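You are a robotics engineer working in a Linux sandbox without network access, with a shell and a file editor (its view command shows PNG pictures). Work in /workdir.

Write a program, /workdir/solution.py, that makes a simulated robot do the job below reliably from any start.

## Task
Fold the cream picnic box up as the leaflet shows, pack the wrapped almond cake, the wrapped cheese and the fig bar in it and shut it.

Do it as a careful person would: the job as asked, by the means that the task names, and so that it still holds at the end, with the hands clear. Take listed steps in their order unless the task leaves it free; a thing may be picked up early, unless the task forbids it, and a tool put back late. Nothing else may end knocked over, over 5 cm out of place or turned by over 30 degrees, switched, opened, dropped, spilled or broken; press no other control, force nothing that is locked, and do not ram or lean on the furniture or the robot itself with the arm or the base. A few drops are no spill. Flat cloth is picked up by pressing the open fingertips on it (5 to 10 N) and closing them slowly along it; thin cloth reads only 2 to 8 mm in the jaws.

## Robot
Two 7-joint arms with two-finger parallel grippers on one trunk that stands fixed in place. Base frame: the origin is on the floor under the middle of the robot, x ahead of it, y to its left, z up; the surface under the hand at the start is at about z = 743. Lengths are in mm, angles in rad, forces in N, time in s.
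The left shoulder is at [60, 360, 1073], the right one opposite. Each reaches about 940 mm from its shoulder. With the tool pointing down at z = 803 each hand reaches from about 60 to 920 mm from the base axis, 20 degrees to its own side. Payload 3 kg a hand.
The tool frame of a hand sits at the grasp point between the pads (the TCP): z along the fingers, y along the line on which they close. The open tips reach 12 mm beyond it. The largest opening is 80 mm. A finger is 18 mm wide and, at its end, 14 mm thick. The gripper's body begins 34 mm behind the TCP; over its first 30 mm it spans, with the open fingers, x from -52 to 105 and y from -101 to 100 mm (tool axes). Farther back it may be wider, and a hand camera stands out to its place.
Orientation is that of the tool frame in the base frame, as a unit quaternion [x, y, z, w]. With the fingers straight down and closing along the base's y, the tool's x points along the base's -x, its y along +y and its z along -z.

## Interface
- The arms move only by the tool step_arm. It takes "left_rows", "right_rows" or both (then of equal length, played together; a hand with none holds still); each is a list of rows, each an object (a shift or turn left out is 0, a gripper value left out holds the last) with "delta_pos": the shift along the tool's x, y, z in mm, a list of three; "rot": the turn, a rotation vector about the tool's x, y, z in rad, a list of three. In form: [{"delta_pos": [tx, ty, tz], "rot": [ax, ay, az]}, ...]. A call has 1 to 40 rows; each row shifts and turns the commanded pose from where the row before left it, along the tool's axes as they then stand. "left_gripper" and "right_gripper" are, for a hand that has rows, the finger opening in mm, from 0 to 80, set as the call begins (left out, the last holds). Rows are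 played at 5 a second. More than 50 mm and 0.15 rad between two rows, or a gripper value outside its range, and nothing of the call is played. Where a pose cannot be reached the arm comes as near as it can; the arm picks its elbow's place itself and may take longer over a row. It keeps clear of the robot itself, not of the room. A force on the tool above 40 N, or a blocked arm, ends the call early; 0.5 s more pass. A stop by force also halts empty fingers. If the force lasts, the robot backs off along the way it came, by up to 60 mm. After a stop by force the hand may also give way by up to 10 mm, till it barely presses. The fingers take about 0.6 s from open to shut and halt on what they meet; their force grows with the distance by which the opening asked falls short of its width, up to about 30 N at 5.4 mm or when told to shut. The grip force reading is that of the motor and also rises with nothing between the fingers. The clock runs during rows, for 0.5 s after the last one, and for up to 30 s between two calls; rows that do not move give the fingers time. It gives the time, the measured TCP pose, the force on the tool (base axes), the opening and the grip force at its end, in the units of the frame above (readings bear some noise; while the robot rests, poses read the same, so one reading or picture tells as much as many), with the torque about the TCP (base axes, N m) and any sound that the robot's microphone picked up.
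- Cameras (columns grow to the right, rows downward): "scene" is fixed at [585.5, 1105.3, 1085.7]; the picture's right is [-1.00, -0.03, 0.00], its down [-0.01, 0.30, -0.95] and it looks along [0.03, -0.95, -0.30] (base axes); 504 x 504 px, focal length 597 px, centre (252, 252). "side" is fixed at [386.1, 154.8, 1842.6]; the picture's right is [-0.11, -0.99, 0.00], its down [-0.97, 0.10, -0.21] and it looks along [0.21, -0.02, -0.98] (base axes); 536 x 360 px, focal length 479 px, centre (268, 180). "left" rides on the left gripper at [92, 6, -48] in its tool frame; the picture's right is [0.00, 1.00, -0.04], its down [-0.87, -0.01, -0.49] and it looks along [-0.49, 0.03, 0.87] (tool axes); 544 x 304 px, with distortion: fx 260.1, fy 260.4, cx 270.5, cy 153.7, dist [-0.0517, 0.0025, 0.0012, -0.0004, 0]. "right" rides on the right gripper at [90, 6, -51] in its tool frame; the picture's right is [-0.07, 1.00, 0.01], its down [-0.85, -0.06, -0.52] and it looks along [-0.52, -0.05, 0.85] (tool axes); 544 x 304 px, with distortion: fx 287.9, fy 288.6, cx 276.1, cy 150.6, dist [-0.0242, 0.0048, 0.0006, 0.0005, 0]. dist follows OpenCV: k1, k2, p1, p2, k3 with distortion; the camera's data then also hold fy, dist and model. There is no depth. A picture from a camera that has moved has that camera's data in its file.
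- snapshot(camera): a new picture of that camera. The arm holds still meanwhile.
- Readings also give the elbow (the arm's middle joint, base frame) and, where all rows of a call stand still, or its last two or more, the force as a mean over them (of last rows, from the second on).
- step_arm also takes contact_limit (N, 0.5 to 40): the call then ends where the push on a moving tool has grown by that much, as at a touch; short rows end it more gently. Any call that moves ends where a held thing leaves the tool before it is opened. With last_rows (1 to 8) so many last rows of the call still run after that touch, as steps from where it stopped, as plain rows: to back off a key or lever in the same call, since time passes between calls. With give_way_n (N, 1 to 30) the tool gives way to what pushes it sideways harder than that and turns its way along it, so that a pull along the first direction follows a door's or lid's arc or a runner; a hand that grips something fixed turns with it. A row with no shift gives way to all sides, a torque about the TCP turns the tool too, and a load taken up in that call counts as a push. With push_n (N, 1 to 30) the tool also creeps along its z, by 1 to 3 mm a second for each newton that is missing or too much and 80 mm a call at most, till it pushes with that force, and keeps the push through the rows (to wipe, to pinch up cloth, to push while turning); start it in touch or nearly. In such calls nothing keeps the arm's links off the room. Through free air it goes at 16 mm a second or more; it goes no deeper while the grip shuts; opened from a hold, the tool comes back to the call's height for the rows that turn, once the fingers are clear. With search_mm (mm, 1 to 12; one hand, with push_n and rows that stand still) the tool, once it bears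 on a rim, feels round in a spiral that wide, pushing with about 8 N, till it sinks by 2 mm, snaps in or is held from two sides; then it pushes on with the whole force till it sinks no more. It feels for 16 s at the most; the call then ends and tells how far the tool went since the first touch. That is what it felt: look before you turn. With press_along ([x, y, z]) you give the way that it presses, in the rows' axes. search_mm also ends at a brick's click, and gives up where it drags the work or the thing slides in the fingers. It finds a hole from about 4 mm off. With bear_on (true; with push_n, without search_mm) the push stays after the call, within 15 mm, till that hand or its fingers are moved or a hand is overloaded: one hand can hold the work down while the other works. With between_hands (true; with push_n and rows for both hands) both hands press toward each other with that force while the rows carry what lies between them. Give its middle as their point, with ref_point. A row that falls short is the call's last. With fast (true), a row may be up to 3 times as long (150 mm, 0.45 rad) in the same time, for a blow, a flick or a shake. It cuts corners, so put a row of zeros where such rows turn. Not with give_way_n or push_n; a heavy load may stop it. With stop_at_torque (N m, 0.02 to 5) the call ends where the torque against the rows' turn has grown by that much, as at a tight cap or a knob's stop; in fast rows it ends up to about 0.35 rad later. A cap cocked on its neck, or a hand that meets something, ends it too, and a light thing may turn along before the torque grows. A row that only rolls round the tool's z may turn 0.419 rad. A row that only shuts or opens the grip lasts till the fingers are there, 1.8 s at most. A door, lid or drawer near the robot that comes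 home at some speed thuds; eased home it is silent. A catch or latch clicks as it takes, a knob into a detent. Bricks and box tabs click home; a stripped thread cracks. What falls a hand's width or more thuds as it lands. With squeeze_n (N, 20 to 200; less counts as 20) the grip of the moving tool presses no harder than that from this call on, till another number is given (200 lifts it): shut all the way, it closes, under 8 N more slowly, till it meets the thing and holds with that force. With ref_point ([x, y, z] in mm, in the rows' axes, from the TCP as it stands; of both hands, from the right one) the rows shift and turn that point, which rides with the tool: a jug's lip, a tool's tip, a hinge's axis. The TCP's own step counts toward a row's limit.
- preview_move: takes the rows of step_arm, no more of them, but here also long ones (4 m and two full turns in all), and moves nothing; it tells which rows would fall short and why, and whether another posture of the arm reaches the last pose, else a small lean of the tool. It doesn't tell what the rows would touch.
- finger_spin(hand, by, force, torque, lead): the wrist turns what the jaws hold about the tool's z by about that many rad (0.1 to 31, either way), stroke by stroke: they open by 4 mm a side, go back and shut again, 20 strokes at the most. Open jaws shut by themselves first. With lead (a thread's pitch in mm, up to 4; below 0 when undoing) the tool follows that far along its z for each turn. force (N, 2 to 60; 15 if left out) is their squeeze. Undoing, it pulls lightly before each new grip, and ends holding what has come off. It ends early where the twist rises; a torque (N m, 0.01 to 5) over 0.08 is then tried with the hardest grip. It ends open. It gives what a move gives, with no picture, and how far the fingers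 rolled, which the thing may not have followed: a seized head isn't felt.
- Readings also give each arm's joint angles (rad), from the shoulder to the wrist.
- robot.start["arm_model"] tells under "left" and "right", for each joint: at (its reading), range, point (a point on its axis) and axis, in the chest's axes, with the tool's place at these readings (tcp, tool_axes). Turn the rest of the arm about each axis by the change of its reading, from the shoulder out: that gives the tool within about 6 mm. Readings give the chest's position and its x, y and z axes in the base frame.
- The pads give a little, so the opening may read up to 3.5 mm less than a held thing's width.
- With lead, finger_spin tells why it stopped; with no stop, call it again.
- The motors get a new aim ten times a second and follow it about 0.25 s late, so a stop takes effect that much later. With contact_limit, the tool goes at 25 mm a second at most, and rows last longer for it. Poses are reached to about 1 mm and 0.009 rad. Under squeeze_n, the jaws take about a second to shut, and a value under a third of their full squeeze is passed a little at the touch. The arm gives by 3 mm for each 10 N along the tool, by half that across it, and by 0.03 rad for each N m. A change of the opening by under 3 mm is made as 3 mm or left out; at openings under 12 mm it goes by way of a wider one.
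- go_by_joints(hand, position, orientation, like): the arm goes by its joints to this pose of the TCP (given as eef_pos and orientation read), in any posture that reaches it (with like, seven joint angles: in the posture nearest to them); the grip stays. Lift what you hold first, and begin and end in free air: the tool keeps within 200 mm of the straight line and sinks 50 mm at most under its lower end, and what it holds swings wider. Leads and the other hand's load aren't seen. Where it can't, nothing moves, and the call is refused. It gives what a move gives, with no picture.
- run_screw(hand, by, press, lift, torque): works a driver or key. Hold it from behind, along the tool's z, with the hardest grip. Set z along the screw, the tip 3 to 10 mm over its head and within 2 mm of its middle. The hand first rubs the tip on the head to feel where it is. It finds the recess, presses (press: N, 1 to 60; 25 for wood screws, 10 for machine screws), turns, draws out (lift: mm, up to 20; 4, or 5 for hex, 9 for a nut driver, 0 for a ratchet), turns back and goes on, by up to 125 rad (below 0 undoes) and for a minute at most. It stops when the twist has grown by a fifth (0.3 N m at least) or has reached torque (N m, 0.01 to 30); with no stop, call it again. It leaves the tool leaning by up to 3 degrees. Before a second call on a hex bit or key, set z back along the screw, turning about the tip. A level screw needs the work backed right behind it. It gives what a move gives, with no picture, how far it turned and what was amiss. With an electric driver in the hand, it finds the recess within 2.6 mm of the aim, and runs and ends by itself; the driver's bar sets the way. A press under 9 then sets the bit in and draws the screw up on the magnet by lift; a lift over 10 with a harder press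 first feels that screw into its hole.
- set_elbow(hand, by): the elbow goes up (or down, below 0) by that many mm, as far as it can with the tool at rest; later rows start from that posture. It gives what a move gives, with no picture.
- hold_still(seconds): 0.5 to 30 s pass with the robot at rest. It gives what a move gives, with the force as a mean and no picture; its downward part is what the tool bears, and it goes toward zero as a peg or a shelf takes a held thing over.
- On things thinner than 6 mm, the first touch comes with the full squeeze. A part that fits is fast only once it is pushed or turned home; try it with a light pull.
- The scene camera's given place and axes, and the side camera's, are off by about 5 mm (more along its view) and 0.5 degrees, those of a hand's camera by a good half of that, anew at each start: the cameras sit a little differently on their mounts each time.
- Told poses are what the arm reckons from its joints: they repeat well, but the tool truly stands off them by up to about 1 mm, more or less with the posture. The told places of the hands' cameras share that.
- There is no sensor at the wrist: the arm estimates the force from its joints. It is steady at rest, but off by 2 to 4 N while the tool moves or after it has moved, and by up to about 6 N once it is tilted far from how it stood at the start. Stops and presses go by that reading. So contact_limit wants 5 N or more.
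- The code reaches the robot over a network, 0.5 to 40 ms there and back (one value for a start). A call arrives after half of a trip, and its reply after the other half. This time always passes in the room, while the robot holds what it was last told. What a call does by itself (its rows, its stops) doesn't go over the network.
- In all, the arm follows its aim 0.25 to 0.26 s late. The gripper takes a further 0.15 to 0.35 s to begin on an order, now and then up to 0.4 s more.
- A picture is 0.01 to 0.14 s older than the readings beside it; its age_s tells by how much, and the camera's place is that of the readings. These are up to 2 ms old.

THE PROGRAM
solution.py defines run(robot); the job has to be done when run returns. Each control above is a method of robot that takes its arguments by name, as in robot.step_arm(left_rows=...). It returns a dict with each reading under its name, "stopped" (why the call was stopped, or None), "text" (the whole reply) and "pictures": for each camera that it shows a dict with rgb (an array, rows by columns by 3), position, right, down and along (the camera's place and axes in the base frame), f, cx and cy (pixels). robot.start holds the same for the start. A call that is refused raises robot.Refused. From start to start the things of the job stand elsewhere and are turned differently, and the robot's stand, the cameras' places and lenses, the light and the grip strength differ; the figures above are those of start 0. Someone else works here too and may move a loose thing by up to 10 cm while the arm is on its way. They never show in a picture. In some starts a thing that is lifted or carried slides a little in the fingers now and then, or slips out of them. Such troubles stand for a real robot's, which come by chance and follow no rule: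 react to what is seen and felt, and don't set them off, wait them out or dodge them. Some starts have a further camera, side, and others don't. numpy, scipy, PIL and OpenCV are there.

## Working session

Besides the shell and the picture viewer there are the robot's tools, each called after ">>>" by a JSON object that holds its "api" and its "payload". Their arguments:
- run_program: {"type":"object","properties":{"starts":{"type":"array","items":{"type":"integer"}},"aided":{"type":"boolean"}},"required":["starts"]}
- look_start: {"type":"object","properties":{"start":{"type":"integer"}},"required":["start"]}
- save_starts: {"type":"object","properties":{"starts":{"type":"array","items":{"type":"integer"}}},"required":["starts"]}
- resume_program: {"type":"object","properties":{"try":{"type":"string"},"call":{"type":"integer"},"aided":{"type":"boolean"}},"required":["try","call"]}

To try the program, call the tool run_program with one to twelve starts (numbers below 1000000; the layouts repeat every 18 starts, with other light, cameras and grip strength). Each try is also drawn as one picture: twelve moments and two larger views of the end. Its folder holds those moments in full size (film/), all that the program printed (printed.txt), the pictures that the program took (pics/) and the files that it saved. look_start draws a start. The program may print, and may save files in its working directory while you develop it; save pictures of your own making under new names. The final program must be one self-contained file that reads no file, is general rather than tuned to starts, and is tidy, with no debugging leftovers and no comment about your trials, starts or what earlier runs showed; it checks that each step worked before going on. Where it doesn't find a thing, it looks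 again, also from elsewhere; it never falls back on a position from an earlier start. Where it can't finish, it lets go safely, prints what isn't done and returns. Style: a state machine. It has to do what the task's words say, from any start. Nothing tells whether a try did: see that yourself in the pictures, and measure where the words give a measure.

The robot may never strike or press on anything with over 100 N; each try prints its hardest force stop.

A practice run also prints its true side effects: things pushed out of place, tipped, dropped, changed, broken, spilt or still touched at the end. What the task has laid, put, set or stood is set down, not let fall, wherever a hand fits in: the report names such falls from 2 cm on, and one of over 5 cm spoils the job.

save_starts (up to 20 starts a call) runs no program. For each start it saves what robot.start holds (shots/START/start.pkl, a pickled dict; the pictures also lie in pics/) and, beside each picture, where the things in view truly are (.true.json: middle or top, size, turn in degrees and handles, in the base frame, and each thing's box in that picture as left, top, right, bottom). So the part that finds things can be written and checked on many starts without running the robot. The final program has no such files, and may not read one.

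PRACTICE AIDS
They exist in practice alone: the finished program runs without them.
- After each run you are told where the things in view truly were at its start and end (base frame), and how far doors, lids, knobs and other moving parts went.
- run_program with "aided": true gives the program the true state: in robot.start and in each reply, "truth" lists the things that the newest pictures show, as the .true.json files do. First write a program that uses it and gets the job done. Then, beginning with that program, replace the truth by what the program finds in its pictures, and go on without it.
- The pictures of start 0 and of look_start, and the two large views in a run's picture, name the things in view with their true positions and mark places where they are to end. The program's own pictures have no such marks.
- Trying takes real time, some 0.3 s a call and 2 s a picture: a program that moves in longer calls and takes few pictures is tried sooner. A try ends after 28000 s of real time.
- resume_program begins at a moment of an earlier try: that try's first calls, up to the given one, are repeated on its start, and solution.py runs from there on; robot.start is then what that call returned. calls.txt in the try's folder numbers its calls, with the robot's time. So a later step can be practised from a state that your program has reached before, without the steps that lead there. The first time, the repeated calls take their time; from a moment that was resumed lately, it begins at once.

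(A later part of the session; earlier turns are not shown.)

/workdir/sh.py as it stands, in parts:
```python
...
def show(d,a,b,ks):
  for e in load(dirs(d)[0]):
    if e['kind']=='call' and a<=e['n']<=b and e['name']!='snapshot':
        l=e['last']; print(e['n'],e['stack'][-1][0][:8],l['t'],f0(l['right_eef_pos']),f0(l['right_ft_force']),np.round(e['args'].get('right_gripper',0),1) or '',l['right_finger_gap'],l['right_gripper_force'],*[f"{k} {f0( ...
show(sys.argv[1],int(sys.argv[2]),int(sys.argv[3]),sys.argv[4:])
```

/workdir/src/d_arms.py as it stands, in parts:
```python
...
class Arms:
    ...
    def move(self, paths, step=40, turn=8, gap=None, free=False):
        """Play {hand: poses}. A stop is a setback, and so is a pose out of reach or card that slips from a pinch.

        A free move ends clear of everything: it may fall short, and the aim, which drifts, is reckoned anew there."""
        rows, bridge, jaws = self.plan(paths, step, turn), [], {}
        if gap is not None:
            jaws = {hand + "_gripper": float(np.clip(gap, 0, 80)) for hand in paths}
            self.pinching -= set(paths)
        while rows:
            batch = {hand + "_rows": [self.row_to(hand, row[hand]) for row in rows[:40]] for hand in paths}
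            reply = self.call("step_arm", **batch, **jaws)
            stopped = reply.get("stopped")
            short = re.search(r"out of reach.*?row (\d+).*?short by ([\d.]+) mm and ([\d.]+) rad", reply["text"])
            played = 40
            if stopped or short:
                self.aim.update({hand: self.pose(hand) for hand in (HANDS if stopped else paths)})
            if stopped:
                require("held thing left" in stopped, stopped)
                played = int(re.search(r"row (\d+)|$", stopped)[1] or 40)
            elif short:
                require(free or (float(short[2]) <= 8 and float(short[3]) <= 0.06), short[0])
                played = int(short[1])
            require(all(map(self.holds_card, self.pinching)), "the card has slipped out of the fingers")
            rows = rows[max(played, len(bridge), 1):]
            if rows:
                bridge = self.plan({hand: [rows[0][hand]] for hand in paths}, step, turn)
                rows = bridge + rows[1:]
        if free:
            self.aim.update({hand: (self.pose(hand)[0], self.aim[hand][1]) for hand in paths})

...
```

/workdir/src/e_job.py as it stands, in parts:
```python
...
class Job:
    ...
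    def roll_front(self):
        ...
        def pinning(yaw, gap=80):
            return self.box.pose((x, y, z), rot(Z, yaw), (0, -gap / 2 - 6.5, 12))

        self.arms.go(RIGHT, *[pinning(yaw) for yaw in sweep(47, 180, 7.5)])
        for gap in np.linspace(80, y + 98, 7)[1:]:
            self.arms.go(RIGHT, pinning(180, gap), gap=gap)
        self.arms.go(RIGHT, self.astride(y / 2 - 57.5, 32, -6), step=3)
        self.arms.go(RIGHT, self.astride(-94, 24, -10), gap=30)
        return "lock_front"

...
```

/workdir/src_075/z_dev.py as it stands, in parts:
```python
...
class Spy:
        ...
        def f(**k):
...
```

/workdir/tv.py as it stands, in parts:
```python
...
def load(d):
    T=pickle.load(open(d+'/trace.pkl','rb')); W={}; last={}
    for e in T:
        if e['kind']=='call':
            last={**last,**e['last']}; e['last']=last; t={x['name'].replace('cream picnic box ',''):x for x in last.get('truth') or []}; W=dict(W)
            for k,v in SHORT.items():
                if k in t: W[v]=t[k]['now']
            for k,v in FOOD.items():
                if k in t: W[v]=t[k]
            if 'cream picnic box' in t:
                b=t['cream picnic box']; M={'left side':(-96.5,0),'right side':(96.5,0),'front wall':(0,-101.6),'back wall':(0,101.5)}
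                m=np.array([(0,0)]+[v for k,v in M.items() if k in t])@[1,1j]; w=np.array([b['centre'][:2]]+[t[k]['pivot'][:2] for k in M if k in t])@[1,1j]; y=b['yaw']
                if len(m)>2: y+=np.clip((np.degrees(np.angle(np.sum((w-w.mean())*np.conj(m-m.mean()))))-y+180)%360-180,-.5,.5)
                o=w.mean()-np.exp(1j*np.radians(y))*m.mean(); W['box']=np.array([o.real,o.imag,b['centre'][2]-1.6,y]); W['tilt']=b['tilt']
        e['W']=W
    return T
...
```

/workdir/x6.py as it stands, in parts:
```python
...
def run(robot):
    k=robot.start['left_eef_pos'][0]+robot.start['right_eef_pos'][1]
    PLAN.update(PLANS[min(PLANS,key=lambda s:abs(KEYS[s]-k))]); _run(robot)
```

View /workdir/runs/076_start9/film.png

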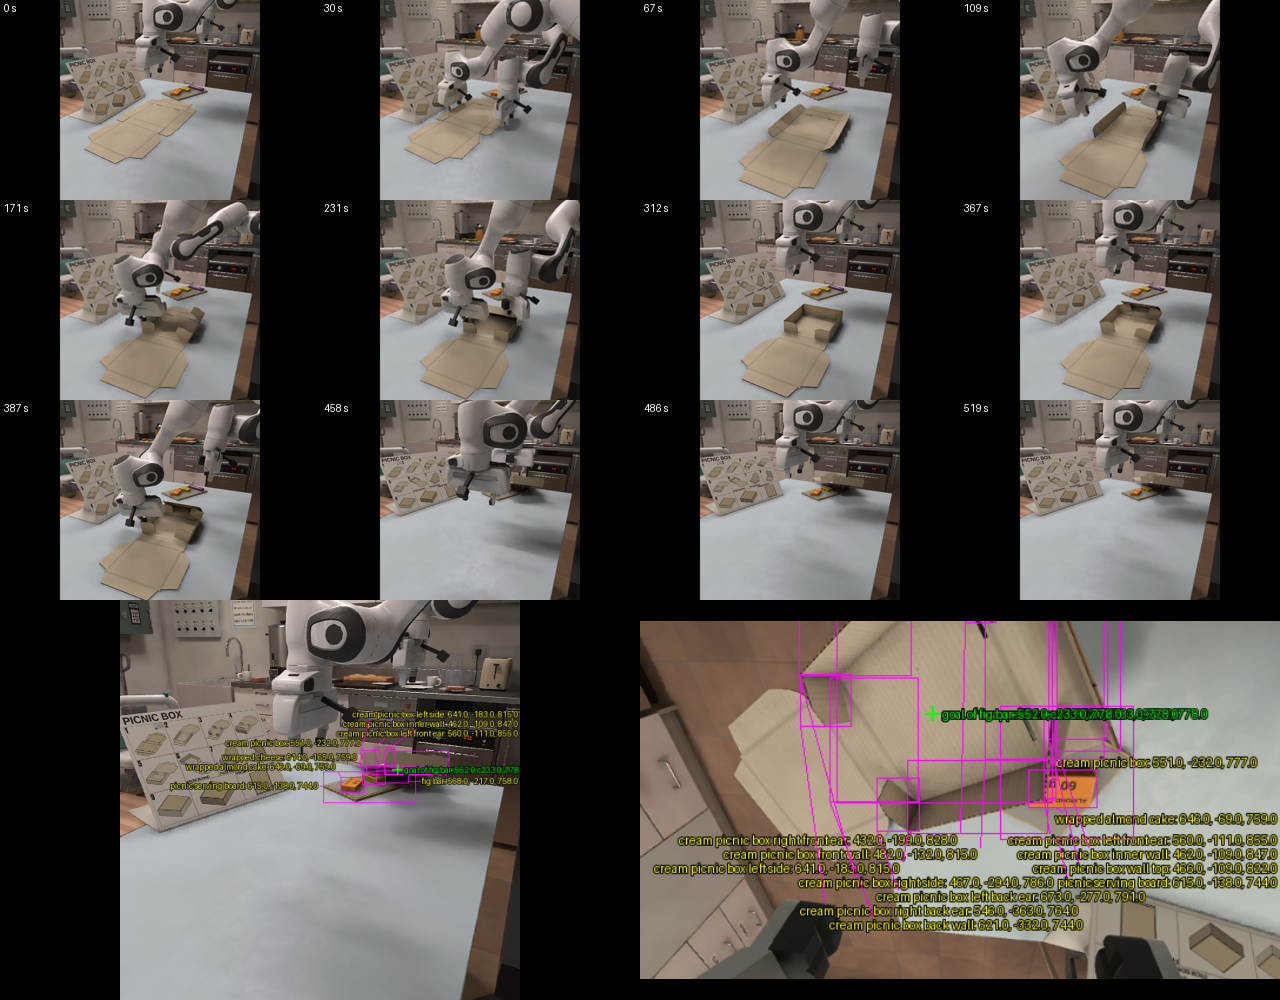

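```bash
cd /workdir && cat tv.py; cat > lk.py <<'E'
"""lk.py tries... : the calls round the start of lock_front"""
import sys,glob,pickle,numpy as np
from scipy.spatial.transform import Rotation as R
for t in sys.argv[1:]:
  for d in sorted(glob.glob(f'runs/{int(t):03d}_start*')):
    try: tr=pickle.load(open(d+'/trace.pkl','rb'))
    except: continue
    st=[e['n'] for e in tr if e['kind']=='state' and e['state']=='lock_front']
    if not st: continue
    n=st[0]; s=d[5:].replace('start','')
    for e in tr:
        if e['kind']=='call' and e['n']-n in (-9,-2,-1,0,1,2,3) and e['name']=='step_arm':
            o,yaw=e['box']; A=R.from_euler('z',yaw,degrees=True).as_matrix(); l=e['last']
            p=(np.array(l['right_eef_pos'])+R.from_quat(l['right_orientation']).apply([0,0,12])-o)@A; f=np.array(l['right_ft_force'])@A
            s+=f" |{p[1]:.0f},{p[2]:.0f} F{f[2]:.0f} g{l['right_finger_gap']:.0f}/{l['right_gripper_force']:.0f}"
    print(s)
E
python3 lk.py 64 65 69 76
```

```text
"""tv.py try[_start] [from to | state]: trace viewer"""
import sys,glob,pickle,numpy as np,cv2,re
from scipy.spatial.transform import Rotation as Rot
SHORT={'left side':'L','right side':'R','left front ear':'LF','right front ear':'RF','left back ear':'LB','right back ear':'RB','front wall':'F','wall top':'T','inner wall':'I','back wall':'B','lid':'Lid','left lid wing':'LW','right lid wing':'RW','lid flap':'Fl'}
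MINE=dict(zip(['near side','far side','near front ear','far front ear','near back ear','far back ear','front','top','inner','back','lid','near wing','far wing','flap'],SHORT.values()))
FOOD={'wrapped almond cake':'cake','wrapped cheese':'cheese','fig bar':'fig'}
def dirs(a):
    t,*s=a.split('_'); return sorted(glob.glob(f'runs/{int(t):03d}_start{s[0] if s else "*"}'),key=lambda d:int(d.split('start')[1]))
def load(d):
    T=pickle.load(open(d+'/trace.pkl','rb')); W={}; last={}
    for e in T:
        if e['kind']=='call':
            last={**last,**e['last']}; e['last']=last; t={x['name'].replace('cream picnic box ',''):x for x in last.get('truth') or []}; W=dict(W)
            for k,v in SHORT.items():
                if k in t: W[v]=t[k]['now']
            for k,v in FOOD.items():
                if k in t: W[v]=t[k]
            if 'cream picnic box' in t:
                b=t['cream picnic box']; M={'left side':(-96.5,0),'right side':(96.5,0),'front wall':(0,-101.6),'back wall':(0,101.5)}
                m=np.array([(0,0)]+[v for k,v in M.items() if k in t])@[1,1j]; w=np.array([b['centre'][:2]]+[t[k]['pivot'][:2] for k in M if k in t])@[1,1j]; y=b['yaw']
                if len(m)>2: y+=np.clip((np.degrees(np.angle(np.sum((w-w.mean())*np.conj(m-m.mean()))))-y+180)%360-180,-.5,.5)
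                o=w.mean()-np.exp(1j*np.radians(y))*m.mean(); W['box']=np.array([o.real,o.imag,b['centre'][2]-1.6,y]); W['tilt']=b['tilt']
        e['W']=W
    return T
f0=lambda v:','.join(f'{x:.0f}' for x in v).replace('-0,','0,'); f1=lambda v:','.join(f'{x:.1f}' for x in v)
def events(e):
    o=[]
    for ln in e['last']['text'].split('\n'):
        if ln.startswith('heard'): o.append(ln)
        if 'out of reach' in ln: o.append('SHORT '+ln[0]+' '+re.sub(r' \(1 is at the shoulder\)','',ln[ln.index('(')+1:])[:70])
    if e['last'].get('stopped'): o.append('STOP '+e['last']['stopped'][11:90].split(';')[0].split('(the')[0])
    return o
def brief(d):
    T=load(d); o=[d[5:]]; peak=0
    for e in T:
        W=e['W']
        if e['kind']=='state':
            if peak>30: o.append(f'F{peak:.0f}')
            peak=0; o.append(f"|{e['state']}@{e['n']}")
        elif e['kind']=='call':
            o+=[f"[{e['n']} {x}]" for x in events(e) if not('held thing' in x and e['stack'][0][0]=='pick_food')]; peak=max(peak,*[np.linalg.norm(e['last'].get(h+'_ft_force',0)) for h in ('left','right')])
        elif e['kind']=='print': o.append('<<'+e['text']+'>>')
        elif e['kind']=='text' and '-q' not in sys.argv: o.append(e['text'])
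        elif e['kind']=='moved' and '-q' not in sys.argv: o.append(f"m{e['here']*100:.0f}/{e['best']*100:.0f}")
        elif e['kind']=='food' and len(e['views'])<4 and '-q' not in sys.argv: o.append(f"a{e['agree']*100:.0f}")
        elif e['kind']=='food' and len(e['views'])>3 and '-q' not in sys.argv:
            if "cake" not in W: o.append(f"a{e[chr(97)+chr(103)+chr(114)+chr(101)*2]*100:.0f}"); continue
            t=W[{'fig bar':'fig','almond cake':'cake'}.get(e['name'],e['name'])]; c=e['frame'][0]-t['centre']+(0,0,t['size'][2]/2)
            o.append(f"({e['name'][:3]} {f0(c)} {(e['frame'][1]-t['yaw']+90)%180-90:.0f}d s{f1(e['size']-t['size'])} a{e['agree']*100:.0f})")
        elif e['kind']=='sight' and 'box' not in W and '-q' not in sys.argv: o.append(f"(a{e['agree']*100:.0f}"+''.join(f" {MINE[k]}{e['folds'][k]:.0f}" for k in e['loose'])+')')
        elif e['kind']=='sight' and 'box' in W and len(e['views'])>1 and '-q' not in sys.argv:
            err=np.r_[e['box'][0],e['box'][1]]-W['box']
            o.append(f"({f0(err[:3])+f',{err[3]:.1f}'} a{e['agree']*100:.0f}"+''.join(f" {MINE[k]}{e['folds'][k]:.0f}/{W.get(MINE[k],np.nan):.0f}" for k in e['loose'] if k in MINE)+')')
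    o.append('END '+' '.join(f"{k}={W[k]:.0f}" for k in SHORT.values() if k in W and abs(W[k])>1))
    if 'box' in W:
        B=Rot.from_euler('z',W['box'][3],degrees=True).as_matrix()
        o+=[f"{k}({f0((W[k]['centre']-W['box'][:3])@B)})" for k in FOOD.values() if k in W]
    print(*o)
def full(d,sel):
    T=load(d); shown={}; st=None
    for e in T:
        if e['kind']=='state': st=e['state']
        on=st in sel or (sel[0].isdigit() and int(sel[0])<=e['n']<=int(sel[1]))
        if e['kind']=='print' and on: print('<<',e['text'])
        if e['kind']!='call' or e['name']=='snapshot' or 'box' not in e: continue
        W=e['W']; B=Rot.from_euler('z',e['box'][1],degrees=True).as_matrix(); l=e['last']; o=[e['n'],f"{e['stack'][-1][0][:6]}:{e['stack'][-1][1]}"]
        for h in ('left','right'):
            F=np.array(l[h+'_ft_force'])@B
            if h+'_rows' in e['args'] or np.linalg.norm(F)>7:
                p=(np.array(l[h+'_eef_pos'])+Rot.from_quat(l[h+'_orientation']).apply((0,0,12))-e['box'][0])@B
                o.append(f"{h[0].upper()}({f0(p[:2])},{p[2]:.1f})F({f0(F)})"+(f"g{e['args'][h+'_gripper']:.1f}>{l[h+'_finger_gap']}/{l[h+'_gripper_force']}" if h+'_gripper' in e['args'] else ''))
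        now={k:f"{W[k]:.0f}".replace('-0','0') for k in SHORT.values() if k in W}
        if 'box' in W: now['box']=f0(W['box'])+f"/{W['tilt']}"
        for k in FOOD.values():
            if k in W: now[k]=f0(W[k]['centre'])+f"/{W[k]['yaw']:.0f}/{W[k]['tilt']}"
        o+=[f'{k}={v}' for k,v in now.items() if v!=shown.get(k,'0')]; shown=now
        if on: print(*o,*events(e))
if __name__=='__main__':
    A=[a for a in sys.argv[1:] if a[0]!='-']
    for d in dirs(A[0]): full(d,A[1:]) if A[1:] else brief(d)
064_188 |-22,47 F9 g80/1 |-86,44 F3 g40/2 |-86,35 F7 g40/2 |-94,27 F-0 g29/4 |-96,20 F6 g29/2 |-100,20 F8 g12/32 |-98,19 F-0 g9/24
064_201 |-22,45 F7 g80/0 |-85,45 F4 g41/3 |-86,36 F6 g40/0 |-94,27 F7 g31/3 |-95,21 F2 g31/2 |-100,19 F8 g12/39 |-98,18 F2 g9/28
064_202 |-23,44 F9 g80/1 |-85,44 F3 g41/4 |-87,36 F8 g40/0 |-93,28 F7 g31/2 |-96,20 F4 g30/1 |-100,20 F4 g18/24 |-99,19 F3 g9/25
064_203 |-23,44 F6 g80/0 |-85,44 F3 g41/3 |-86,35 F6 g40/0 |-93,25 F0 g29/3 |-95,20 F4 g29/2 |-99,20 F7 g12/37 |-98,20 F1 g9/27
064_214 |-22,45 F6 g80/0 |-86,44 F1 g41/3 |-87,36 F7 g40/1 |-93,32 F14 g32/8 |-93,32 F25 g32/8 |-98,33 F32 g22/22 |-97,35 F32 g16/17
064_215 |-22,44 F6 g80/0 |-85,44 F3 g41/2 |-87,35 F7 g40/1 |-94,26 F4 g30/7 |-94,25 F1 g30/2 |-95,19 F4 g30/2 |-99,19 F6 g16/19
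065_3006 |-23,45 F8 g80/1 |-86,44 F2 g40/2 |-87,36 F7 g40/0 |-94,26 F5 g30/2 |-96,19 F5 g30/2 |-100,20 F6 g12/41 |-99,20 F2 g9/40
065_3007 |-22,45 F6 g80/0 |-86,44 F3 g41/4 |-87,36 F8 g41/2 |-94,26 F6 g31/3 |-96,19 F5 g30/1 |-101,19 F9 g12/20 |-99,18 F0 g9/28
065_3008 |-21,45 F8 g80/0 |-85,44 F6 g42/3 |-86,35 F6 g40/0 |-93,26 F4 g31/4 |-95,20 F2 g28/4 |-98,20 F9 g20/22 |-98,19 F2 g9/21
065_3012 |-22,45 F8 g80/0 |-85,45 F5 g41/3 |-87,35 F6 g40/0 |-95,25 F2 g28/4 |-95,19 F4 g31/1 |-99,19 F5 g12/36 |-98,19 F-1 g9/36
065_3013 |-22,45 F9 g80/0 |-85,45 F4 g41/3 |-86,36 F8 g40/0 |-94,27 F6 g31/2 |-96,19 F4 g28/4 |-100,18 F5 g12/38 |-99,18 F1 g9/39
065_3015 |-22,45 F8 g80/0 |-85,44 F4 g41/3 |-86,35 F7 g40/0 |-94,26 F8 g29/4 |-95,20 F8 g28/3 |-99,20 F12 g12/39 |-98,20 F3 g9/29
065_3017 |-22,45 F6 g80/0 |-86,44 F3 g41/3 |-87,36 F8 g41/2 |-94,27 F7 g29/4 |-96,20 F5 g28/2 |-100,20 F9 g12/35 |-99,20 F1 g9/26
065_3023 |-22,45 F6 g80/0 |-85,44 F3 g41/3 |-87,35 F8 g40/1 |-94,26 F6 g30/1 |-95,19 F4 g30/0 |-99,20 F7 g12/41 |-98,20 F4 g9/41
069_4001 |-24,45 F8 g80/0 |-86,44 F3 g40/3 |-87,36 F7 g40/1 |-94,27 F5 g31/1 |-96,20 F3 g30/0 |-100,20 F8 g12/43 |-99,19 F2 g9/43
069_4002 |-22,45 F11 g80/0 |-85,44 F6 g41/3 |-87,35 F10 g40/0 |-94,26 F6 g28/4 |-96,19 F6 g31/1 |-99,20 F8 g12/34 |-98,20 F5 g9/34
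069_4003 |-22,45 F7 g80/0 |-85,44 F3 g41/4 |-87,35 F6 g40/0 |-94,26 F2 g31/1 |-96,18 F4 g28/18 |-99,19 F6 g12/25 |-98,19 F-1 g9/25
069_4005 |-22,45 F8 g80/1 |-85,45 F3 g41/3 |-86,36 F7 g40/1 |-93,27 F1 g30/2 |-95,19 F4 g30/2 |-100,19 F6 g12/26 |-98,18 F3 g9/26
069_4006 |-23,45 F6 g80/0 |-86,44 F5 g40/3 |-87,36 F9 g40/1 |-95,26 F6 g31/4 |-96,20 F7 g30/2 |-100,20 F9 g12/42 |-99,20 F3 g9/42
069_4007 |-22,45 F7 g80/0 |-86,44 F5 g41/3 |-87,36 F9 g40/0 |-94,27 F7 g31/3 |-95,20 F3 g31/1 |-100,20 F9 g12/31 |-99,19 F1 g9/23
069_4009 |-22,45 F6 g80/1 |-85,44 F4 g41/3 |-87,35 F6 g40/0 |-94,26 F1 g29/5 |-95,18 F2 g31/2 |-99,19 F3 g17/22 |-99,18 F-1 g9/24
069_4010 |-22,46 F7 g80/1 |-85,44 F2 g41/3 |-87,35 F7 g40/1 |-94,27 F5 g30/3 |-95,20 F1 g30/1 |-100,19 F9 g12/37 |-99,19 F2 g9/27
076_0 |-22,45 F10 g80/0 |-85,44 F5 g41/3 |-86,35 F8 g40/1 |-94,26 F3 g31/2 |-95,19 F4 g29/1 |-99,20 F9 g12/30 |-98,19 F2 g9/20
076_1 |-23,48 F11 g80/1 |-85,44 F3 g41/2 |-87,34 F4 g40/0 |-94,25 F2 g31/3 |-96,18 F3 g30/2 |-99,19 F8 g12/32 |-98,19 F-1 g9/32
076_10 |-21,45 F7 g80/0 |-85,44 F4 g42/3 |-86,36 F8 g41/0 |-93,26 F4 g31/3 |-94,20 F3 g31/2 |-98,19 F4 g26/17 |-99,19 F3 g10/20
076_5 |-22,45 F9 g80/0 |-85,44 F3 g41/1 |-86,35 F9 g40/0 |-94,26 F6 g29/4 |-96,19 F4 g31/1 |-100,19 F7 g12/32 |-99,19 F2 g9/31
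076_7 |-21,45 F5 g80/0 |-84,44 F3 g40/0 |-86,36 F7 g40/0 |-92,26 F7 g30/1 |-94,19 F5 g30/1 |-98,20 F9 g12/34 |-97,19 F3 g9/34
076_9 |-22,45 F6 g80/0 |-85,45 F3 g41/3 |-86,36 F8 g40/1 |-92,32 F15 g32/6 |-93,31 F27 g31/6 |-96,33 F5 g19/37 |-89,103 F-6 g10/39
```

```bash
cd /workdir && ls runs/076_start9/pics | grep png | tr '\n' ' '; python3 tv.py 76_9 | cut -c1-3000
```

```text
000_left.png 000_right.png 000_scene.png 000_side.png 001_scene.png 005_left.png 007_right.png 008_scene.png 011_left.png 013_right.png 014_scene.png 019_scene.png 043_left.png 045_right.png 046_scene.png 051_scene.png 067_left.png 069_right.png 070_scene.png 072_scene.png 092_left.png 094_right.png 095_scene.png 097_scene.png 113_right.png 116_right.png 117_scene.png 130_right.png 133_right.png 134_scene.png 172_scene.png 176_left.png 178_right.png 179_scene.png 181_scene.png 186_right.png 189_right.png 190_scene.png 196_scene.png 199_left.png 201_right.png 202_scene.png 204_scene.png 209_right.png 212_right.png 213_scene.png 231_scene.png 234_left.png 236_right.png 237_scene.png 239_scene.png 244_right.png 247_right.png 248_scene.png 282_scene.png 286_left.png 288_right.png 289_scene.png 294_scene.png 297_left.png 299_right.png 300_scene.png 305_scene.png 308_left.png 310_right.png 311_scene.png 316_scene.png 319_left.png 321_right.png 322_scene.png 076_start9 |find_blank@0 (a94) |crease_sides@13 m85/84 (a94) |check_tray@32 (a95 R34 L31 RB0 LB2) |raise_sides@38 m92/94 |check_tray@50 (a90 R77 L74 RB0 LB0) |fold_back_ears@57 m77/93 |check_tray@71 (a91 R70 L75 RB100 LB95) |hold_tray@77 m79/88 |fold_front_ears@81 |check_front@89 (a60 F0 LF70 RF70) |raise_front@96 [102 SHORT r row 18: the arm would meet the other arm; short by 4.0 mm and 0.0 rad)] |check_front@104 (a60 F47 LF70 RF72) |roll_front@111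 |lock_front@125 [127 STOP row 3 (right hand): the force on the tool passed its limit at 50 N ] <<lock_front: stopped in row 3 (right hand): the force on the tool passed its limit at 50 N (the readings are from after the stop); the commanded pose is now the measured one>> |recover@127 [128 SHORT r row 5: the arm would meet the other arm; short by 19.0 mm and 0.0 rad)] [129 SHORT r row 1: the arm would meet the other arm; short by 15.0 mm and 0.017 ra] [130 SHORT r row 1: the arm would meet the other arm; short by 16.0 mm and 0.0 rad)] [131 SHORT r row 1: the arm would meet the other arm; short by 16.0 mm and 0.0 rad)] [132 SHORT r row 1: the arm would meet the other arm; short by 17.0 mm and 0.0 rad)] [133 SHORT r row 1: the arm would meet the other arm; short by 17.0 mm and 0.0 rad)] [134 SHORT r row 1: the arm would meet the other arm; short by 20.0 mm and 0.0 rad)] [135 SHORT r row 1: the arm would meet the other arm; short by 20.0 mm and 0.0 rad)] [136 SHORT r row 1: the arm would meet the other arm; short by 20.0 mm and 0.0 rad)] [137 SHORT r row 1: the arm would meet the other arm; short by 20.0 mm and 0.0 rad)] [138 SHORT l row 1: the arm can't take that pose from this posture; short by 0.0 mm] <<recover: out of reach, approached as far as the arm can: row 1 (row 1: the arm can't take that pose from this posture; short by 0.0 mm and 0.07 rad>> |recover@138 [141 SHORT r row 10: the arm would meet the other arm; short by 10.0 mm and 0.0 rad] [142 SHORT r row 1: the arm would meet the other arm; short by 12.0 mm and 0.0 rad)] m46/34 |check_tray@145 (a78 R89 L90 RB100 LB95) |hold_tray@152 m69/70 |check_front@156 (a32 F79 LF105 RF98) <<check_front: the box does not look as expected>> |recover@163 m57/66 |check_tray@169 (a77 R86 L90 RB98 LB95) |hold_tray@175 m73/76 |check_front@179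 (a47 F49 LF92 RF38) |roll_front@186 [195 STOP row 1 (right hand): the force on the tool passed its limit at 48 N ] <<roll_front: stopped in row 1 (right hand): the force on the tool passed its limit at 48 N (the readings are from after the stop); the commanded pose is now the measured one>> F31 |recover@195 [196 SHORT r row 13: the arm would meet the other arm; short by 19.0 mm and 0.0 rad] [197 SHORT r row 1: the arm would meet the other arm; short by 14.0 mm and 0.0 rad)] m21/82 |check_tray@202 (a77 R76 L76 RB95 LB90) |hold_tray@208 m69/83 |check_front@212 (a68 F48 LF58 RF58) |roll_front@219 |lock_front@232 [240 STOP row 6 (right hand): the force on the tool passed its limit at 42 N ] <<lock_front: stopped in row 6 (right
```

```bash
cd /workdir && python3 tv.py 64_214 lock_front | head -24;  python3 tv.py 64_215 lock_front | head -12; python3 tv.py 76_9 127 145 | cut -c1-150; python3 - <<'E'
import cv2,numpy as np
d='runs/076_start9/pics/'
ims=[cv2.resize(cv2.imread(d+f),(816,456)) for f in ('176_left.png','178_right.png','186_right.png','189_right.png')]
cv2.imwrite('v/a.png',np.vstack([np.hstack(ims[:2]),np.hstack(ims[2:])]))
E
```

```text
153 lock_f:1151 R(-49,-93,31.6)F(-4,-3,25) RF=90 I=43
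154 lock_f:1152 R(-49,-98,32.9)F(-9,-13,32)g0.0>21.8/22.0 T=97 I=60 box=500,301,742,5/0
155 lock_f:1153 R(-49,-97,34.7)F(-7,-10,32) T=96 I=61
156 lock_f:1154 R(-48,-97,34.3)F(-7,-8,30)
157 lock_f:1156 R(-49,-96,33.0)F(-6,-8,26) box=500,301,742,4/0
158 lock_f:1160 R(-48,-97,30.6)F(-3,-2,22)
159 lock_f:1161 R(-49,-97,31.6)F(-2,-2,2)g20.0>22.2/6.6 L=89 R=89 LF=91 RF=91 T=92 box=499,301,742,4/0
160 lock_f:1162 R(-49,-95,14.0)F(-3,2,17) L=90 R=90 LF=90 RF=90 F=89 T=96 I=64 box=499,300,742,5/0
161 lock_f:1158 R(-49,-97,19.0)F(1,4,-2) T=95 I=65 B=1 box=498,298,745,5/1
162 lock_f:1159 R(-49,-97,19.8)F(1,3,-2)g0.0>21.2/20.2 T=92 I=70 box=498,298,745,5/2
163 lock_f:1160 R(-50,-99,19.4)F(1,2,0) L=89 R=89 LF=91 RF=92 F=90 T=81 I=84 box=498,298,744,5/1
164 lock_f:1161 R(-50,-99,18.8)F(-2,1,-1)g20.0>21.0/3.6 LF=90 RF=90 F=89 T=83 I=83 B=0 box=499,300,742,5/0
165 lock_f:1162 R(-50,-98,14.6)F(-2,1,-1) I=82 box=499,299,742,5/0 STOP row 4 (right hand): the held thing left the tool
166 lock_f:1162 R(-49,-98,8.6)F(-2,-2,6)
167 lock_f:1158 R(-50,-97,19.1)F(0,1,-4) R=92 B=1 box=498,299,748,4/3
168 lock_f:1159 R(-50,-97,18.6)F(0,0,-2)g0.0>18.2/20.9 T=80 I=88 box=498,300,748,4/3
169 lock_f:1160 R(-50,-100,17.4)F(-2,-3,-0) L=88 R=90 LF=91 F=90 T=70 I=102 RW=1 box=499,299,746,4/2
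170 lock_f:1161 R(-50,-100,17.2)F(-1,0,-0)g20.0>21.0/1.9 LF=90 F=89 T=74 I=94 box=499,298,745,5/1
171 lock_f:1162 R(-49,-98,8.5)F(0,0,6) L=89 R=89 T=81 I=85 B=0 box=499,299,742,5/0
172 lock_f:1151 R(-50,-97,17.2)F(-2,-4,-2) L=88 LF=91 F=90 T=77 I=90 B=2 box=498,300,746,4/2
173 lock_f:1152 R(-50,-100,16.9)F(-2,-6,-1)g0.0>11.8/22.6 LF=90 T=70 I=110 box=499,302,745,4/2
174 lock_f:1153 R(-50,-99,18.3)F(-2,-4,-3) R=90 B=1 box=498,301,746,4/2
175 lock_f:1154
176 lock_f:1156 R(-51,-98,17.9)F(-2,-3,-4) B=0
127 lock_f:1151 R(-50,-94,25.4)F(-1,0,1) F=89 T=96 I=55 box=500,301,743,4/0 STOP row 1 (right hand): the held thing left the tool
128 lock_f:1151 R(-49,-95,19.4)F(1,1,4) I=60 box=501,301,743,4/0
129 lock_f:1152 R(-50,-99,19.3)F(-2,-2,6)g0.0>15.6/18.6 L=89 R=89 F=90 T=69 I=106 box=501,302,743,4/0
130 lock_f:1153 R(-51,-98,18.5)F(0,0,-0) L=88 T=71 I=109 box=500,303,744,3/0
131 lock_f:1154
132 lock_f:1156 R(-50,-98,18.7)F(-3,0,1) B=-1 box=501,302,744,4/0
133 lock_f:1160 R(-50,-100,18.0)F(-3,-3,2) L=89 T=80 I=100 B=0 box=501,302,743,4/0 heard: click, click
134 lock_f:1161 R(-50,-101,16.8)F(0,-1,-1)g20.0>20.4/0.0 I=99 box=500,302,743,3/0
135 lock_f:1162 R(-50,-98,8.7)F(-1,0,9)
136 lock_f:1168 R(-50,-98,8.8)F(0,1,1)g40.0>40.5/0.1
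137 lock_f:1169 R(-50,-99,94.4)F(-1,-1,-1)
138 releas:888 L(98,61,27.6)F(-1,-1,0)g40.0>40.0/0.1
127 move:1589 L(98,61,29.2)F(6,3,-4) R(-48,-96,32.8)F(-4,-6,5)g0.0>19.1/37.4 STOP row 3 (right hand): the force on the tool passed its limit at 50 N 
<< lock_front: stopped in row 3 (right hand): the force on the tool passed its limit at 50 N (the readings are from after the stop); the commanded pos
128 move:1589 L(98,60,36.7)F(-5,1,16) R(-47,-89,103.5)F(2,-1,-6) SHORT r row 5: the arm would meet the other arm; short by 19.0 mm and 0.0 rad)
129 move:1589 L(98,60,36.7)F(-5,1,16) R(-47,-89,103.6)F(2,-1,-6) SHORT r row 1: the arm would meet the other arm; short by 15.0 mm and 0.017 ra
130 move:1589 L(98,60,36.7)F(-5,1,16) R(-47,-89,103.6)F(2,-1,-6) SHORT r row 1: the arm would meet the other arm; short by 16.0 mm and 0.0 rad)
131 move:1589 L(98,60,36.7)F(-5,1,16) R(-47,-89,103.6)F(2,-1,-6) SHORT r row 1: the arm would meet the other arm; short by 16.0 mm and 0.0 rad)
132 move:1589 L(98,60,36.7)F(-5,1,17) R(-47,-89,103.7)F(3,-1,-6) SHORT r row 1: the arm would meet the other arm; short by 17.0 mm and 0.0 rad)
133 move:1589 L(98,60,36.7)F(-5,1,17) R(-47,-89,103.8)F(3,-1,-6) SHORT r row 1: the arm would meet the other arm; short by 17.0 mm and 0.0 rad)
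134 move:1589 L(98,60,36.7)F(-5,1,16) R(-47,-89,104.0)F(2,-1,-5) SHORT r row 1: the arm would meet the other arm; short by 20.0 mm and 0.0 rad)
135 move:1589 L(98,60,36.7)F(-4,1,16) R(-47,-89,104.0)F(2,-1,-6) SHORT r row 1: the arm would meet the other arm; short by 20.0 mm and 0.0 rad)
136 move:1589 L(98,60,36.7)F(-4,1,16) R(-47,-89,104.2)F(3,-1,-6) SHORT r row 1: the arm would meet the other arm; short by 20.0 mm and 0.0 rad)
137 move:1589 L(98,60,36.7)F(-5,1,17) R(-47,-89,104.2)F(3,-1,-6) SHORT r row 1: the arm would meet the other arm; short by 20.0 mm and 0.0 rad)
138 move:1589 L(97,60,39.9)F(1,0,1)g30.0>29.7/0.1 SHORT l row 1: the arm can't take that pose from this posture; short by 0.0 mm
<< recover: out of reach, approached as far as the arm can: row 1 (row 1: the arm can't take that pose from this posture; short by 0.0 mm and 0.07 rad
139 move:1589 L(101,71,288.0)F(2,0,-1)
140 move:1589 R(-48,-88,107.7)F(0,0,1)g30.0>29.4/0.0
141 move:1589 R(-49,-80,270.8)F(-1,-2,-0) SHORT r row 10: the arm would meet the other arm; short by 10.0 mm and 0.0 rad
142 move:1589 R(-49,-80,270.6)F(-1,-2,-0) SHORT r row 1: the arm would meet the other arm; short by 12.0 mm and 0.0 rad)
143 move:1589 R(4,-473,323.2)F(0,1,0)
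144 move:1589 L(89,6,225.8)F(1,0,1)
```

View /workdir/v/a.png

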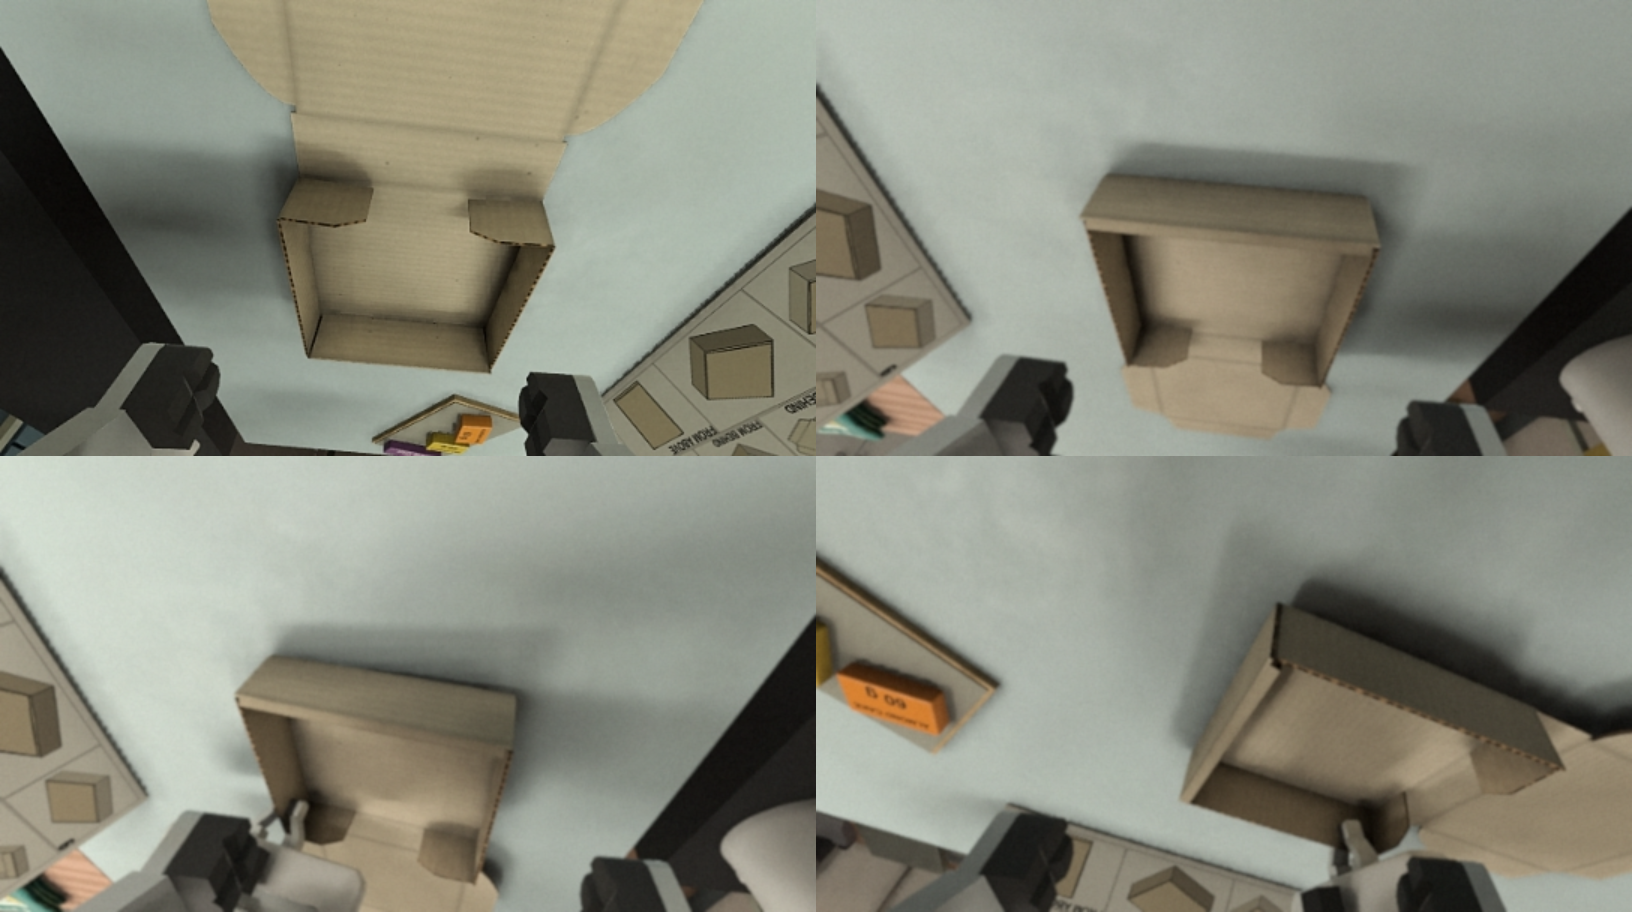

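```bash
cd /workdir && python3 tv.py 76_0 | grep -o 'fold_back@217.*find_food@[0-9]*' | cut -c1-900; python3 tv.py 76_0 crease_wings | cut -c1-130; python3 tv.py 76_10 | grep -o 'fold_back@181.*' | cut -c1-1100; python3 tv.py 76_10 211 226 | cut -c1-170;  python3 tv.py 76_5 crease_wings | cut -c1-130
```

```text
fold_back@217 m88/87 |check_lid@235 (a70 B27) (a74 Fl57 RW-0 LW-1) |crease_wings@241 m68/69 |check_lid@255 (a71 B27) (a69 Fl57 RW35 LW-4) |crease_wings@261 m63/63 <<crease_wings: the card has slipped from between the hands>> |recover@268 [271 SHORT r row 14: the arm would meet the other arm; short by 15.0 mm and 0.0 rad] [272 SHORT r row 1: the arm would meet the other arm; short by 17.0 mm and 0.0 rad)] m52/54 |check_lid@276 (a69 B20) (a74 Fl55 RW37 LW31) |raise_wings@282 m52/52 |check_lid@295 (a80 B22) (a79 Fl55 RW90 LW89) |find_food@302 a90 a83 a79 room5@0 |pick_food@318 w82 a95 w95 w97 w39 |place_food@380 m62/60 w98 w99 |find_food@390 a16 a86 a94 room5@0 |pick_food@403 w73 a96 w86 w97 w48 |place_food@469 m65/65 w97 w99 |find_food@479 a57 a69 a53 room5@0 |pick_food@493 w0 <<The fig bar has been moved.>> |find_food@498
fold_back@181 m97/98 <<fold_back: INJECTED>> |recover@196 m67/86 |check_lid@203 (a86 B27) (a87 Fl52 RW-1 LW-2) |crease_wings@210 m85/84 [220 STOP row 1 (left hand): the arm was blocked (hand on something outside)] <<crease_wings: stopped in row 1 (left hand): the arm was blocked (hand on something outside); the commanded pose is now the measured one>> |recover@220 [221 STOP row 3 (left hand): the force on the tool passed its limit at 40 N ] <<recover: stopped in row 3 (left hand): the force on the tool passed its limit at 40 N (the readings are from after the stop); the commanded pose is now the measured one>> |recover@221 [224 SHORT r row 15: the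 arm would meet the other arm; short by 4.0 mm and 0.0 rad)] [225 SHORT r row 1: the arm would meet the other arm; short by 12.0 mm and 0.0 rad)] m60/68 |check_lid@229 (a85 B20) (a86 Fl52 RW2 LW-1) |crease_wings@235 m82/81 |check_lid@249 (a84 B19) (a85 Fl52 RW35 LW32) |raise_wings@255 m81/82 |check_lid@268 (a89 B19) (a89 Fl53 RW91 LW88) |find_food@274 a98 a98 a21 room5@0 |pick_food@287 w57 a99 w78 w82 w35 |place_food@365 m84/84 w94 w98 |find
211 crease:1266 L(140,258,149.3)F(2,1,0)g60.0>59.7/0.1
212 crease:1266 R(-140,256,149.3)F(-1,3,-0)g60.0>60.0/0.0
214 crease:1268 L(141,257,79.7)F(2,2,0) R(-141,257,79.9)F(-1,0,1)
215 crease:1269 L(141,257,18.0)F(2,1,1) R(-140,259,17.7)F(0,1,0)
216 crease:1270 L(135,257,17.2)F(6,2,2) R(-134,259,17.6)F(-6,1,1)
217 crease:1271 L(146,254,6.4)F(14,1,2) R(-147,256,4.2)F(-13,0,1)
218 crease:1278 L(144,255,1.9)F(27,3,2) R(-145,257,1.8)F(-24,-2,3)
219 crease:1279 L(144,255,1.6)F(28,3,3) R(-145,257,1.8)F(-28,-4,5)
220 crease:1280 L(146,254,2.2)F(9,0,2) R(-147,257,1.3)F(-6,0,2) STOP row 1 (left hand): the arm was blocked (hand on something outside)
<< crease_wings: stopped in row 1 (left hand): the arm was blocked (hand on something outside); the commanded pose is now the measured one
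221 let_go:807 L(149,254,2.0)F(3,1,2) R(-151,257,1.9)F(-2,1,0) STOP row 3 (left hand): the force on the tool passed its limit at 40 N 
<< recover: stopped in row 3 (left hand): the force on the tool passed its limit at 40 N (the readings are from after the stop); the commanded pose is now the measured on
222 let_go:807 L(184,255,2.2)F(2,-1,3) R(-185,257,1.7)F(-1,2,0)
223 let_go:811 L(177,255,299.4)F(2,2,2)
224 let_go:811 R(-179,257,275.0)F(-1,0,-0) SHORT r row 15: the arm would meet the other arm; short by 4.0 mm and 0.0 rad)
225 let_go:811 R(-179,257,274.9)F(-1,-1,0) SHORT r row 1: the arm would meet the other arm; short by 12.0 mm and 0.0 rad)
226 let_go:813 R(-297,-353,229.5)F(-1,2,-0)Traceback (most recent call last):
  File "/workdir/tv.py", line 80, in <module>
    for d in dirs(A[0]): full(d,A[1:]) if A[1:] else brief(d)
                         ~~~~^^^^^^^^^
  File "/workdir/tv.py", line 66, in full
    W=e['W']; B=Rot.from_euler('z',e['box'][1],degrees=True).as_matrix(); l=e['last']; o=[e['n'],f"{e['stack'][-1][0][:6]}:{e['stack'][-1][1]}"]
                                                                                                    ~~~~~~~~~~^^^^
IndexError: list index out of range
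Traceback (most recent call last):
  File "/workdir/tv.py", line 80, in <module>
    for d in dirs(A[0]): full(d,A[1:]) if A[1:] else brief(d)
                         ~~~~^^^^^^^^^
  File "/workdir/tv.py", line 66, in full
    W=e['W']; B=Rot.from_euler('z',e['box'][1],degrees=True).as_matrix(); l=e['last']; o=[e['n'],f"{e['stack'][-1][0][:6]}:{e['stack'][-1][1]}"]
                                                                                                    ~~~~~~~~~~^^^^
IndexError: list index out of range
```

```bash
cd /workdir && sed -i "s/        if e\['kind'\]=='call':\$/        if e['kind']=='call':\n            e['stack']=e['stack'] or [('?',0)]/" tv.py; python3 tv.py 76_0 crease_wings | cut -c1-130; cat > cw.py <<'E'
"""cw.py tries... : crease_wings calls"""
import sys,glob,pickle,numpy as np
from scipy.spatial.transform import Rotation as R
for t in sys.argv[1:]:
  for d in sorted(glob.glob(f'runs/{int(t):03d}_start*')):
    try: tr=pickle.load(open(d+'/trace.pkl','rb'))
    except: continue
    st=None; s=''
    for e in tr:
        if e['kind']=='state':
            st=e['state']
            if st=='crease_wings':
                if s: print(s)
                s=d[5:].replace('start',''); k=-99
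        if e['kind']=='sight' and s and 'far wing' in e['loose']: print(s,f"-> {e['folds']['far wing']:.0f}/{e['folds']['near wing']:.0f}"); s=''
        if e['kind']=='call' and st=='crease_wings':
            k=0 if e['name']=='snapshot' else k+1
            if k in (4,5,6,7):
                o,yaw=e['box']; A=R.from_euler('z',yaw,degrees=True).as_matrix(); l=e['last']
                p=[(np.array(l[h+'_eef_pos'])+R.from_quat(l[h+'_orientation']).apply([0,0,12])-o)@A for h in('left','right')]; f=[np.array(l[h+'_ft_force'])@A for h in('left','right')]
                s+=f" |{(p[0][0]-p[1][0])/2:.1f} z{p[0][2]:.1f},{p[1][2]:.1f} F{(f[0][0]-f[1][0])/2:.0f}"
E
python3 cw.py 64 65 69 76
```

```text
242 crease:1266 L(140,256,150.0)F(-1,2,1)g60.0>60.0/0.0
243 crease:1266 R(-142,257,151.3)F(0,1,0)g60.0>60.0/0.1
245 crease:1268 L(141,258,78.9)F(-2,2,1) R(-140,257,78.6)F(1,1,2)
246 crease:1269 L(141,258,16.9)F(0,1,1) R(-141,258,17.2)F(0,1,2)
247 crease:1270 L(134,258,17.3)F(6,1,0) R(-135,258,16.8)F(-4,2,2)
248 crease:1271 L(146,256,4.5)F(11,2,1) R(-146,256,4.0)F(-11,-1,1)
249 crease:1278 L(145,256,1.5)F(24,0,2) R(-146,256,1.5)F(-26,-3,6)
250 crease:1279 L(144,256,1.4)F(27,2,4) R(-145,256,1.6)F(-28,-3,6)
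251 crease:1280 L(120,255,24.7)F(7,2,-1) R(-121,255,25.8)F(-6,1,2)
252 crease:1282
253 crease:1282 L(131,255,20.7)F(1,1,1) R(-130,255,20.3)F(-1,-1,3)
254 crease:1283 L(130,232,81.2)F(2,4,-0) R(-129,232,81.3)F(-2,-2,1)
255 crease:1284 L(148,187,180.9)F(1,2,-2) R(-148,187,180.2)F(1,0,0)
262 crease:1266 L(140,257,150.5)F(1,3,2)g60.0>60.0/0.0
263 crease:1266 R(-141,257,150.4)F(1,2,2)g60.0>60.0/0.1
265 crease:1268 L(140,256,78.8)F(0,1,1) R(-141,258,78.8)F(0,1,2)
266 crease:1269 L(140,257,16.6)F(0,1,3) R(-141,259,17.5)F(1,2,3)
267 crease:1270 L(133,257,16.6)F(1,0,2) R(-134,258,18.1)F(0,1,1)
268 crease:1271 L(142,254,3.9)F(4,0,1) R(-143,256,6.9)F(-1,1,1)
<< crease_wings: the card has slipped from between the hands
064_188 |145.9 z5.6,3.8 F14 |145.4 z1.4,1.3 F25 |144.7 z1.4,1.3 F28 |119.7 z24.9,26.7 F6 -> 34/31
064_201 |146.0 z5.8,4.4 F11 |145.6 z2.4,1.7 F24 |144.6 z2.2,1.5 F27 |120.2 z25.3,26.6 F7 -> 35/36
064_202 |146.3 z6.6,4.1 F14 |145.4 z2.7,1.0 F27 |144.0 z3.6,1.4 F26 |119.9 z25.8,26.1 F5 -> 37/37
064_203 |146.5 z6.7,4.6 F14 |145.5 z2.3,1.0 F26 |144.5 z2.0,0.9 F27 |120.2 z25.5,26.1 F7 -> 34/33
064_214 |145.9 z5.5,4.5 F11 |145.1 z1.4,1.5 F24 |143.9 z1.6,1.6 F25 |119.5 z25.4,27.0 F6 -> 35/34
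064_215 |146.0 z6.0,4.1 F12 |145.5 z1.9,1.3 F24 |144.6 z2.0,1.3 F25 |120.5 z25.4,25.9 F6 -> 37/33
065_3006 |145.8 z4.4,4.1 F12 |145.0 z1.2,1.6 F25 |144.5 z1.3,1.8 F27 |120.3 z24.3,27.1 F8 -> 34/34
065_3007 |146.1 z6.1,4.0 F13 |145.1 z1.8,1.4 F27 |144.0 z1.8,1.5 F27 |119.9 z24.9,26.1 F7 -> 35/34
065_3008 |146.6 z6.3,3.7 F14 |145.5 z2.5,1.0 F26 |144.6 z2.5,1.0 F28 |119.9 z25.8,25.5 F5 -> 36/27
065_3012 |145.9 z5.4,4.7 F13 |145.2 z1.8,1.4 F25 |144.5 z1.7,1.5 F29 |120.1 z24.7,26.7 F6 -> 33/32
065_3013 |145.8 z5.4,5.3 F11 |145.0 z1.7,1.2 F25 |144.3 z1.5,1.3 F28 |120.2 z24.9,26.5 F5 -> 33/33
065_3015 |146.2 z5.9,4.5 F12 |145.2 z2.1,1.1 F25 |144.4 z2.2,1.3 F26 |120.2 z24.8,26.1 F7 -> 34/32
065_3017 |145.8 z5.4,5.1 F11 |145.3 z1.3,1.3 F24 |144.6 z1.3,1.5 F28 |120.5 z25.0,26.3 F7 -> 34/31
065_3023 |146.2 z6.2,2.9 F13 |145.1 z1.4,0.9 F26 |144.1 z1.5,0.8 F28 |119.4 z25.1,25.1 F6 -> 34/34
069_4001 |145.2 z4.3,6.7 F10 |145.3 z1.0,2.7 F24 |144.7 z1.1,2.7 F28 |120.7 z24.6,28.5 F8 -> 32/31
069_4002 |146.0 z6.6,3.7 F14 |145.2 z2.1,1.4 F26 |144.3 z1.4,1.5 F28 |119.9 z25.7,25.5 F6 -> 35/31
069_4003 |146.1 z6.4,4.7 F10 |145.4 z1.9,1.6 F23 |144.9 z1.8,1.5 F26 |120.4 z25.9,26.5 F4 -> 34/35
069_4005 |146.0 z6.6,4.5 F13 |145.4 z2.2,1.5 F24 |144.7 z1.9,1.6 F27 |120.0 z25.8,26.8 F7 -> 36/34
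069_4006 |145.9 z5.3,4.4 F10 |145.5 z2.0,0.9 F23 |145.0 z2.1,0.8 F26 |120.5 z25.1,25.9 F6 -> 31/30
069_4007 |145.8 z4.9,3.4 F12 |145.3 z1.6,1.3 F24 |144.1 z1.6,1.2 F26 |120.3 z25.3,25.3 F7 -> 34/33
069_4009 |145.8 z4.2,5.6 F12 |145.5 z1.4,1.4 F25 |144.8 z1.4,1.3 F28 |120.6 z24.2,27.1 F6 -> 33/32
069_4010 |145.8 z6.1,4.1 F12 |145.1 z1.5,1.7 F25 |144.2 z1.4,1.4 F27 |120.2 z25.1,25.7 F6 -> 35/32
076_0 |145.7 z4.5,4.0 F11 |145.3 z1.5,1.5 F25 |144.4 z1.4,1.6 F28 |120.3 z24.7,25.8 F6 -> 35/-4
076_0 |142.4 z3.9,6.9 F3 -> 37/31
076_1 |90.5 z292.0,20.5 F1 |90.3 z291.9,120.2 F1 |89.2 z292.0,217.8 F0 |63.4 z253.4,217.6 F0 -> 1/-1
076_1 |146.7 z6.4,3.7 F15 |145.3 z1.9,1.2 F26 |144.3 z3.0,1.5 F29 |119.8 z25.9,25.9 F6 -> 35/33
076_10 |146.1 z6.4,4.2 F14 |144.9 z1.9,1.8 F26 |144.5 z1.6,1.8 F28 |146.4 z2.2,1.3 F7 -> 2/-1
076_10 |145.5 z5.6,5.3 F13 |145.2 z1.5,1.7 F25 |144.2 z1.7,1.6 F28 |119.9 z25.4,27.5 F8 -> 35/32
076_5 |145.8 z5.4,3.8 F12 |144.9 z1.6,1.5 F26 |144.0 z1.7,1.5 F27 |119.6 z25.1,25.6 F6 -> 36/32
076_7 |145.4 z5.2,4.6 F11 |145.1 z1.6,1.5 F25 |144.8 z1.4,1.6 F28 |120.8 z27.0,27.6 F8 -> 35/34
```

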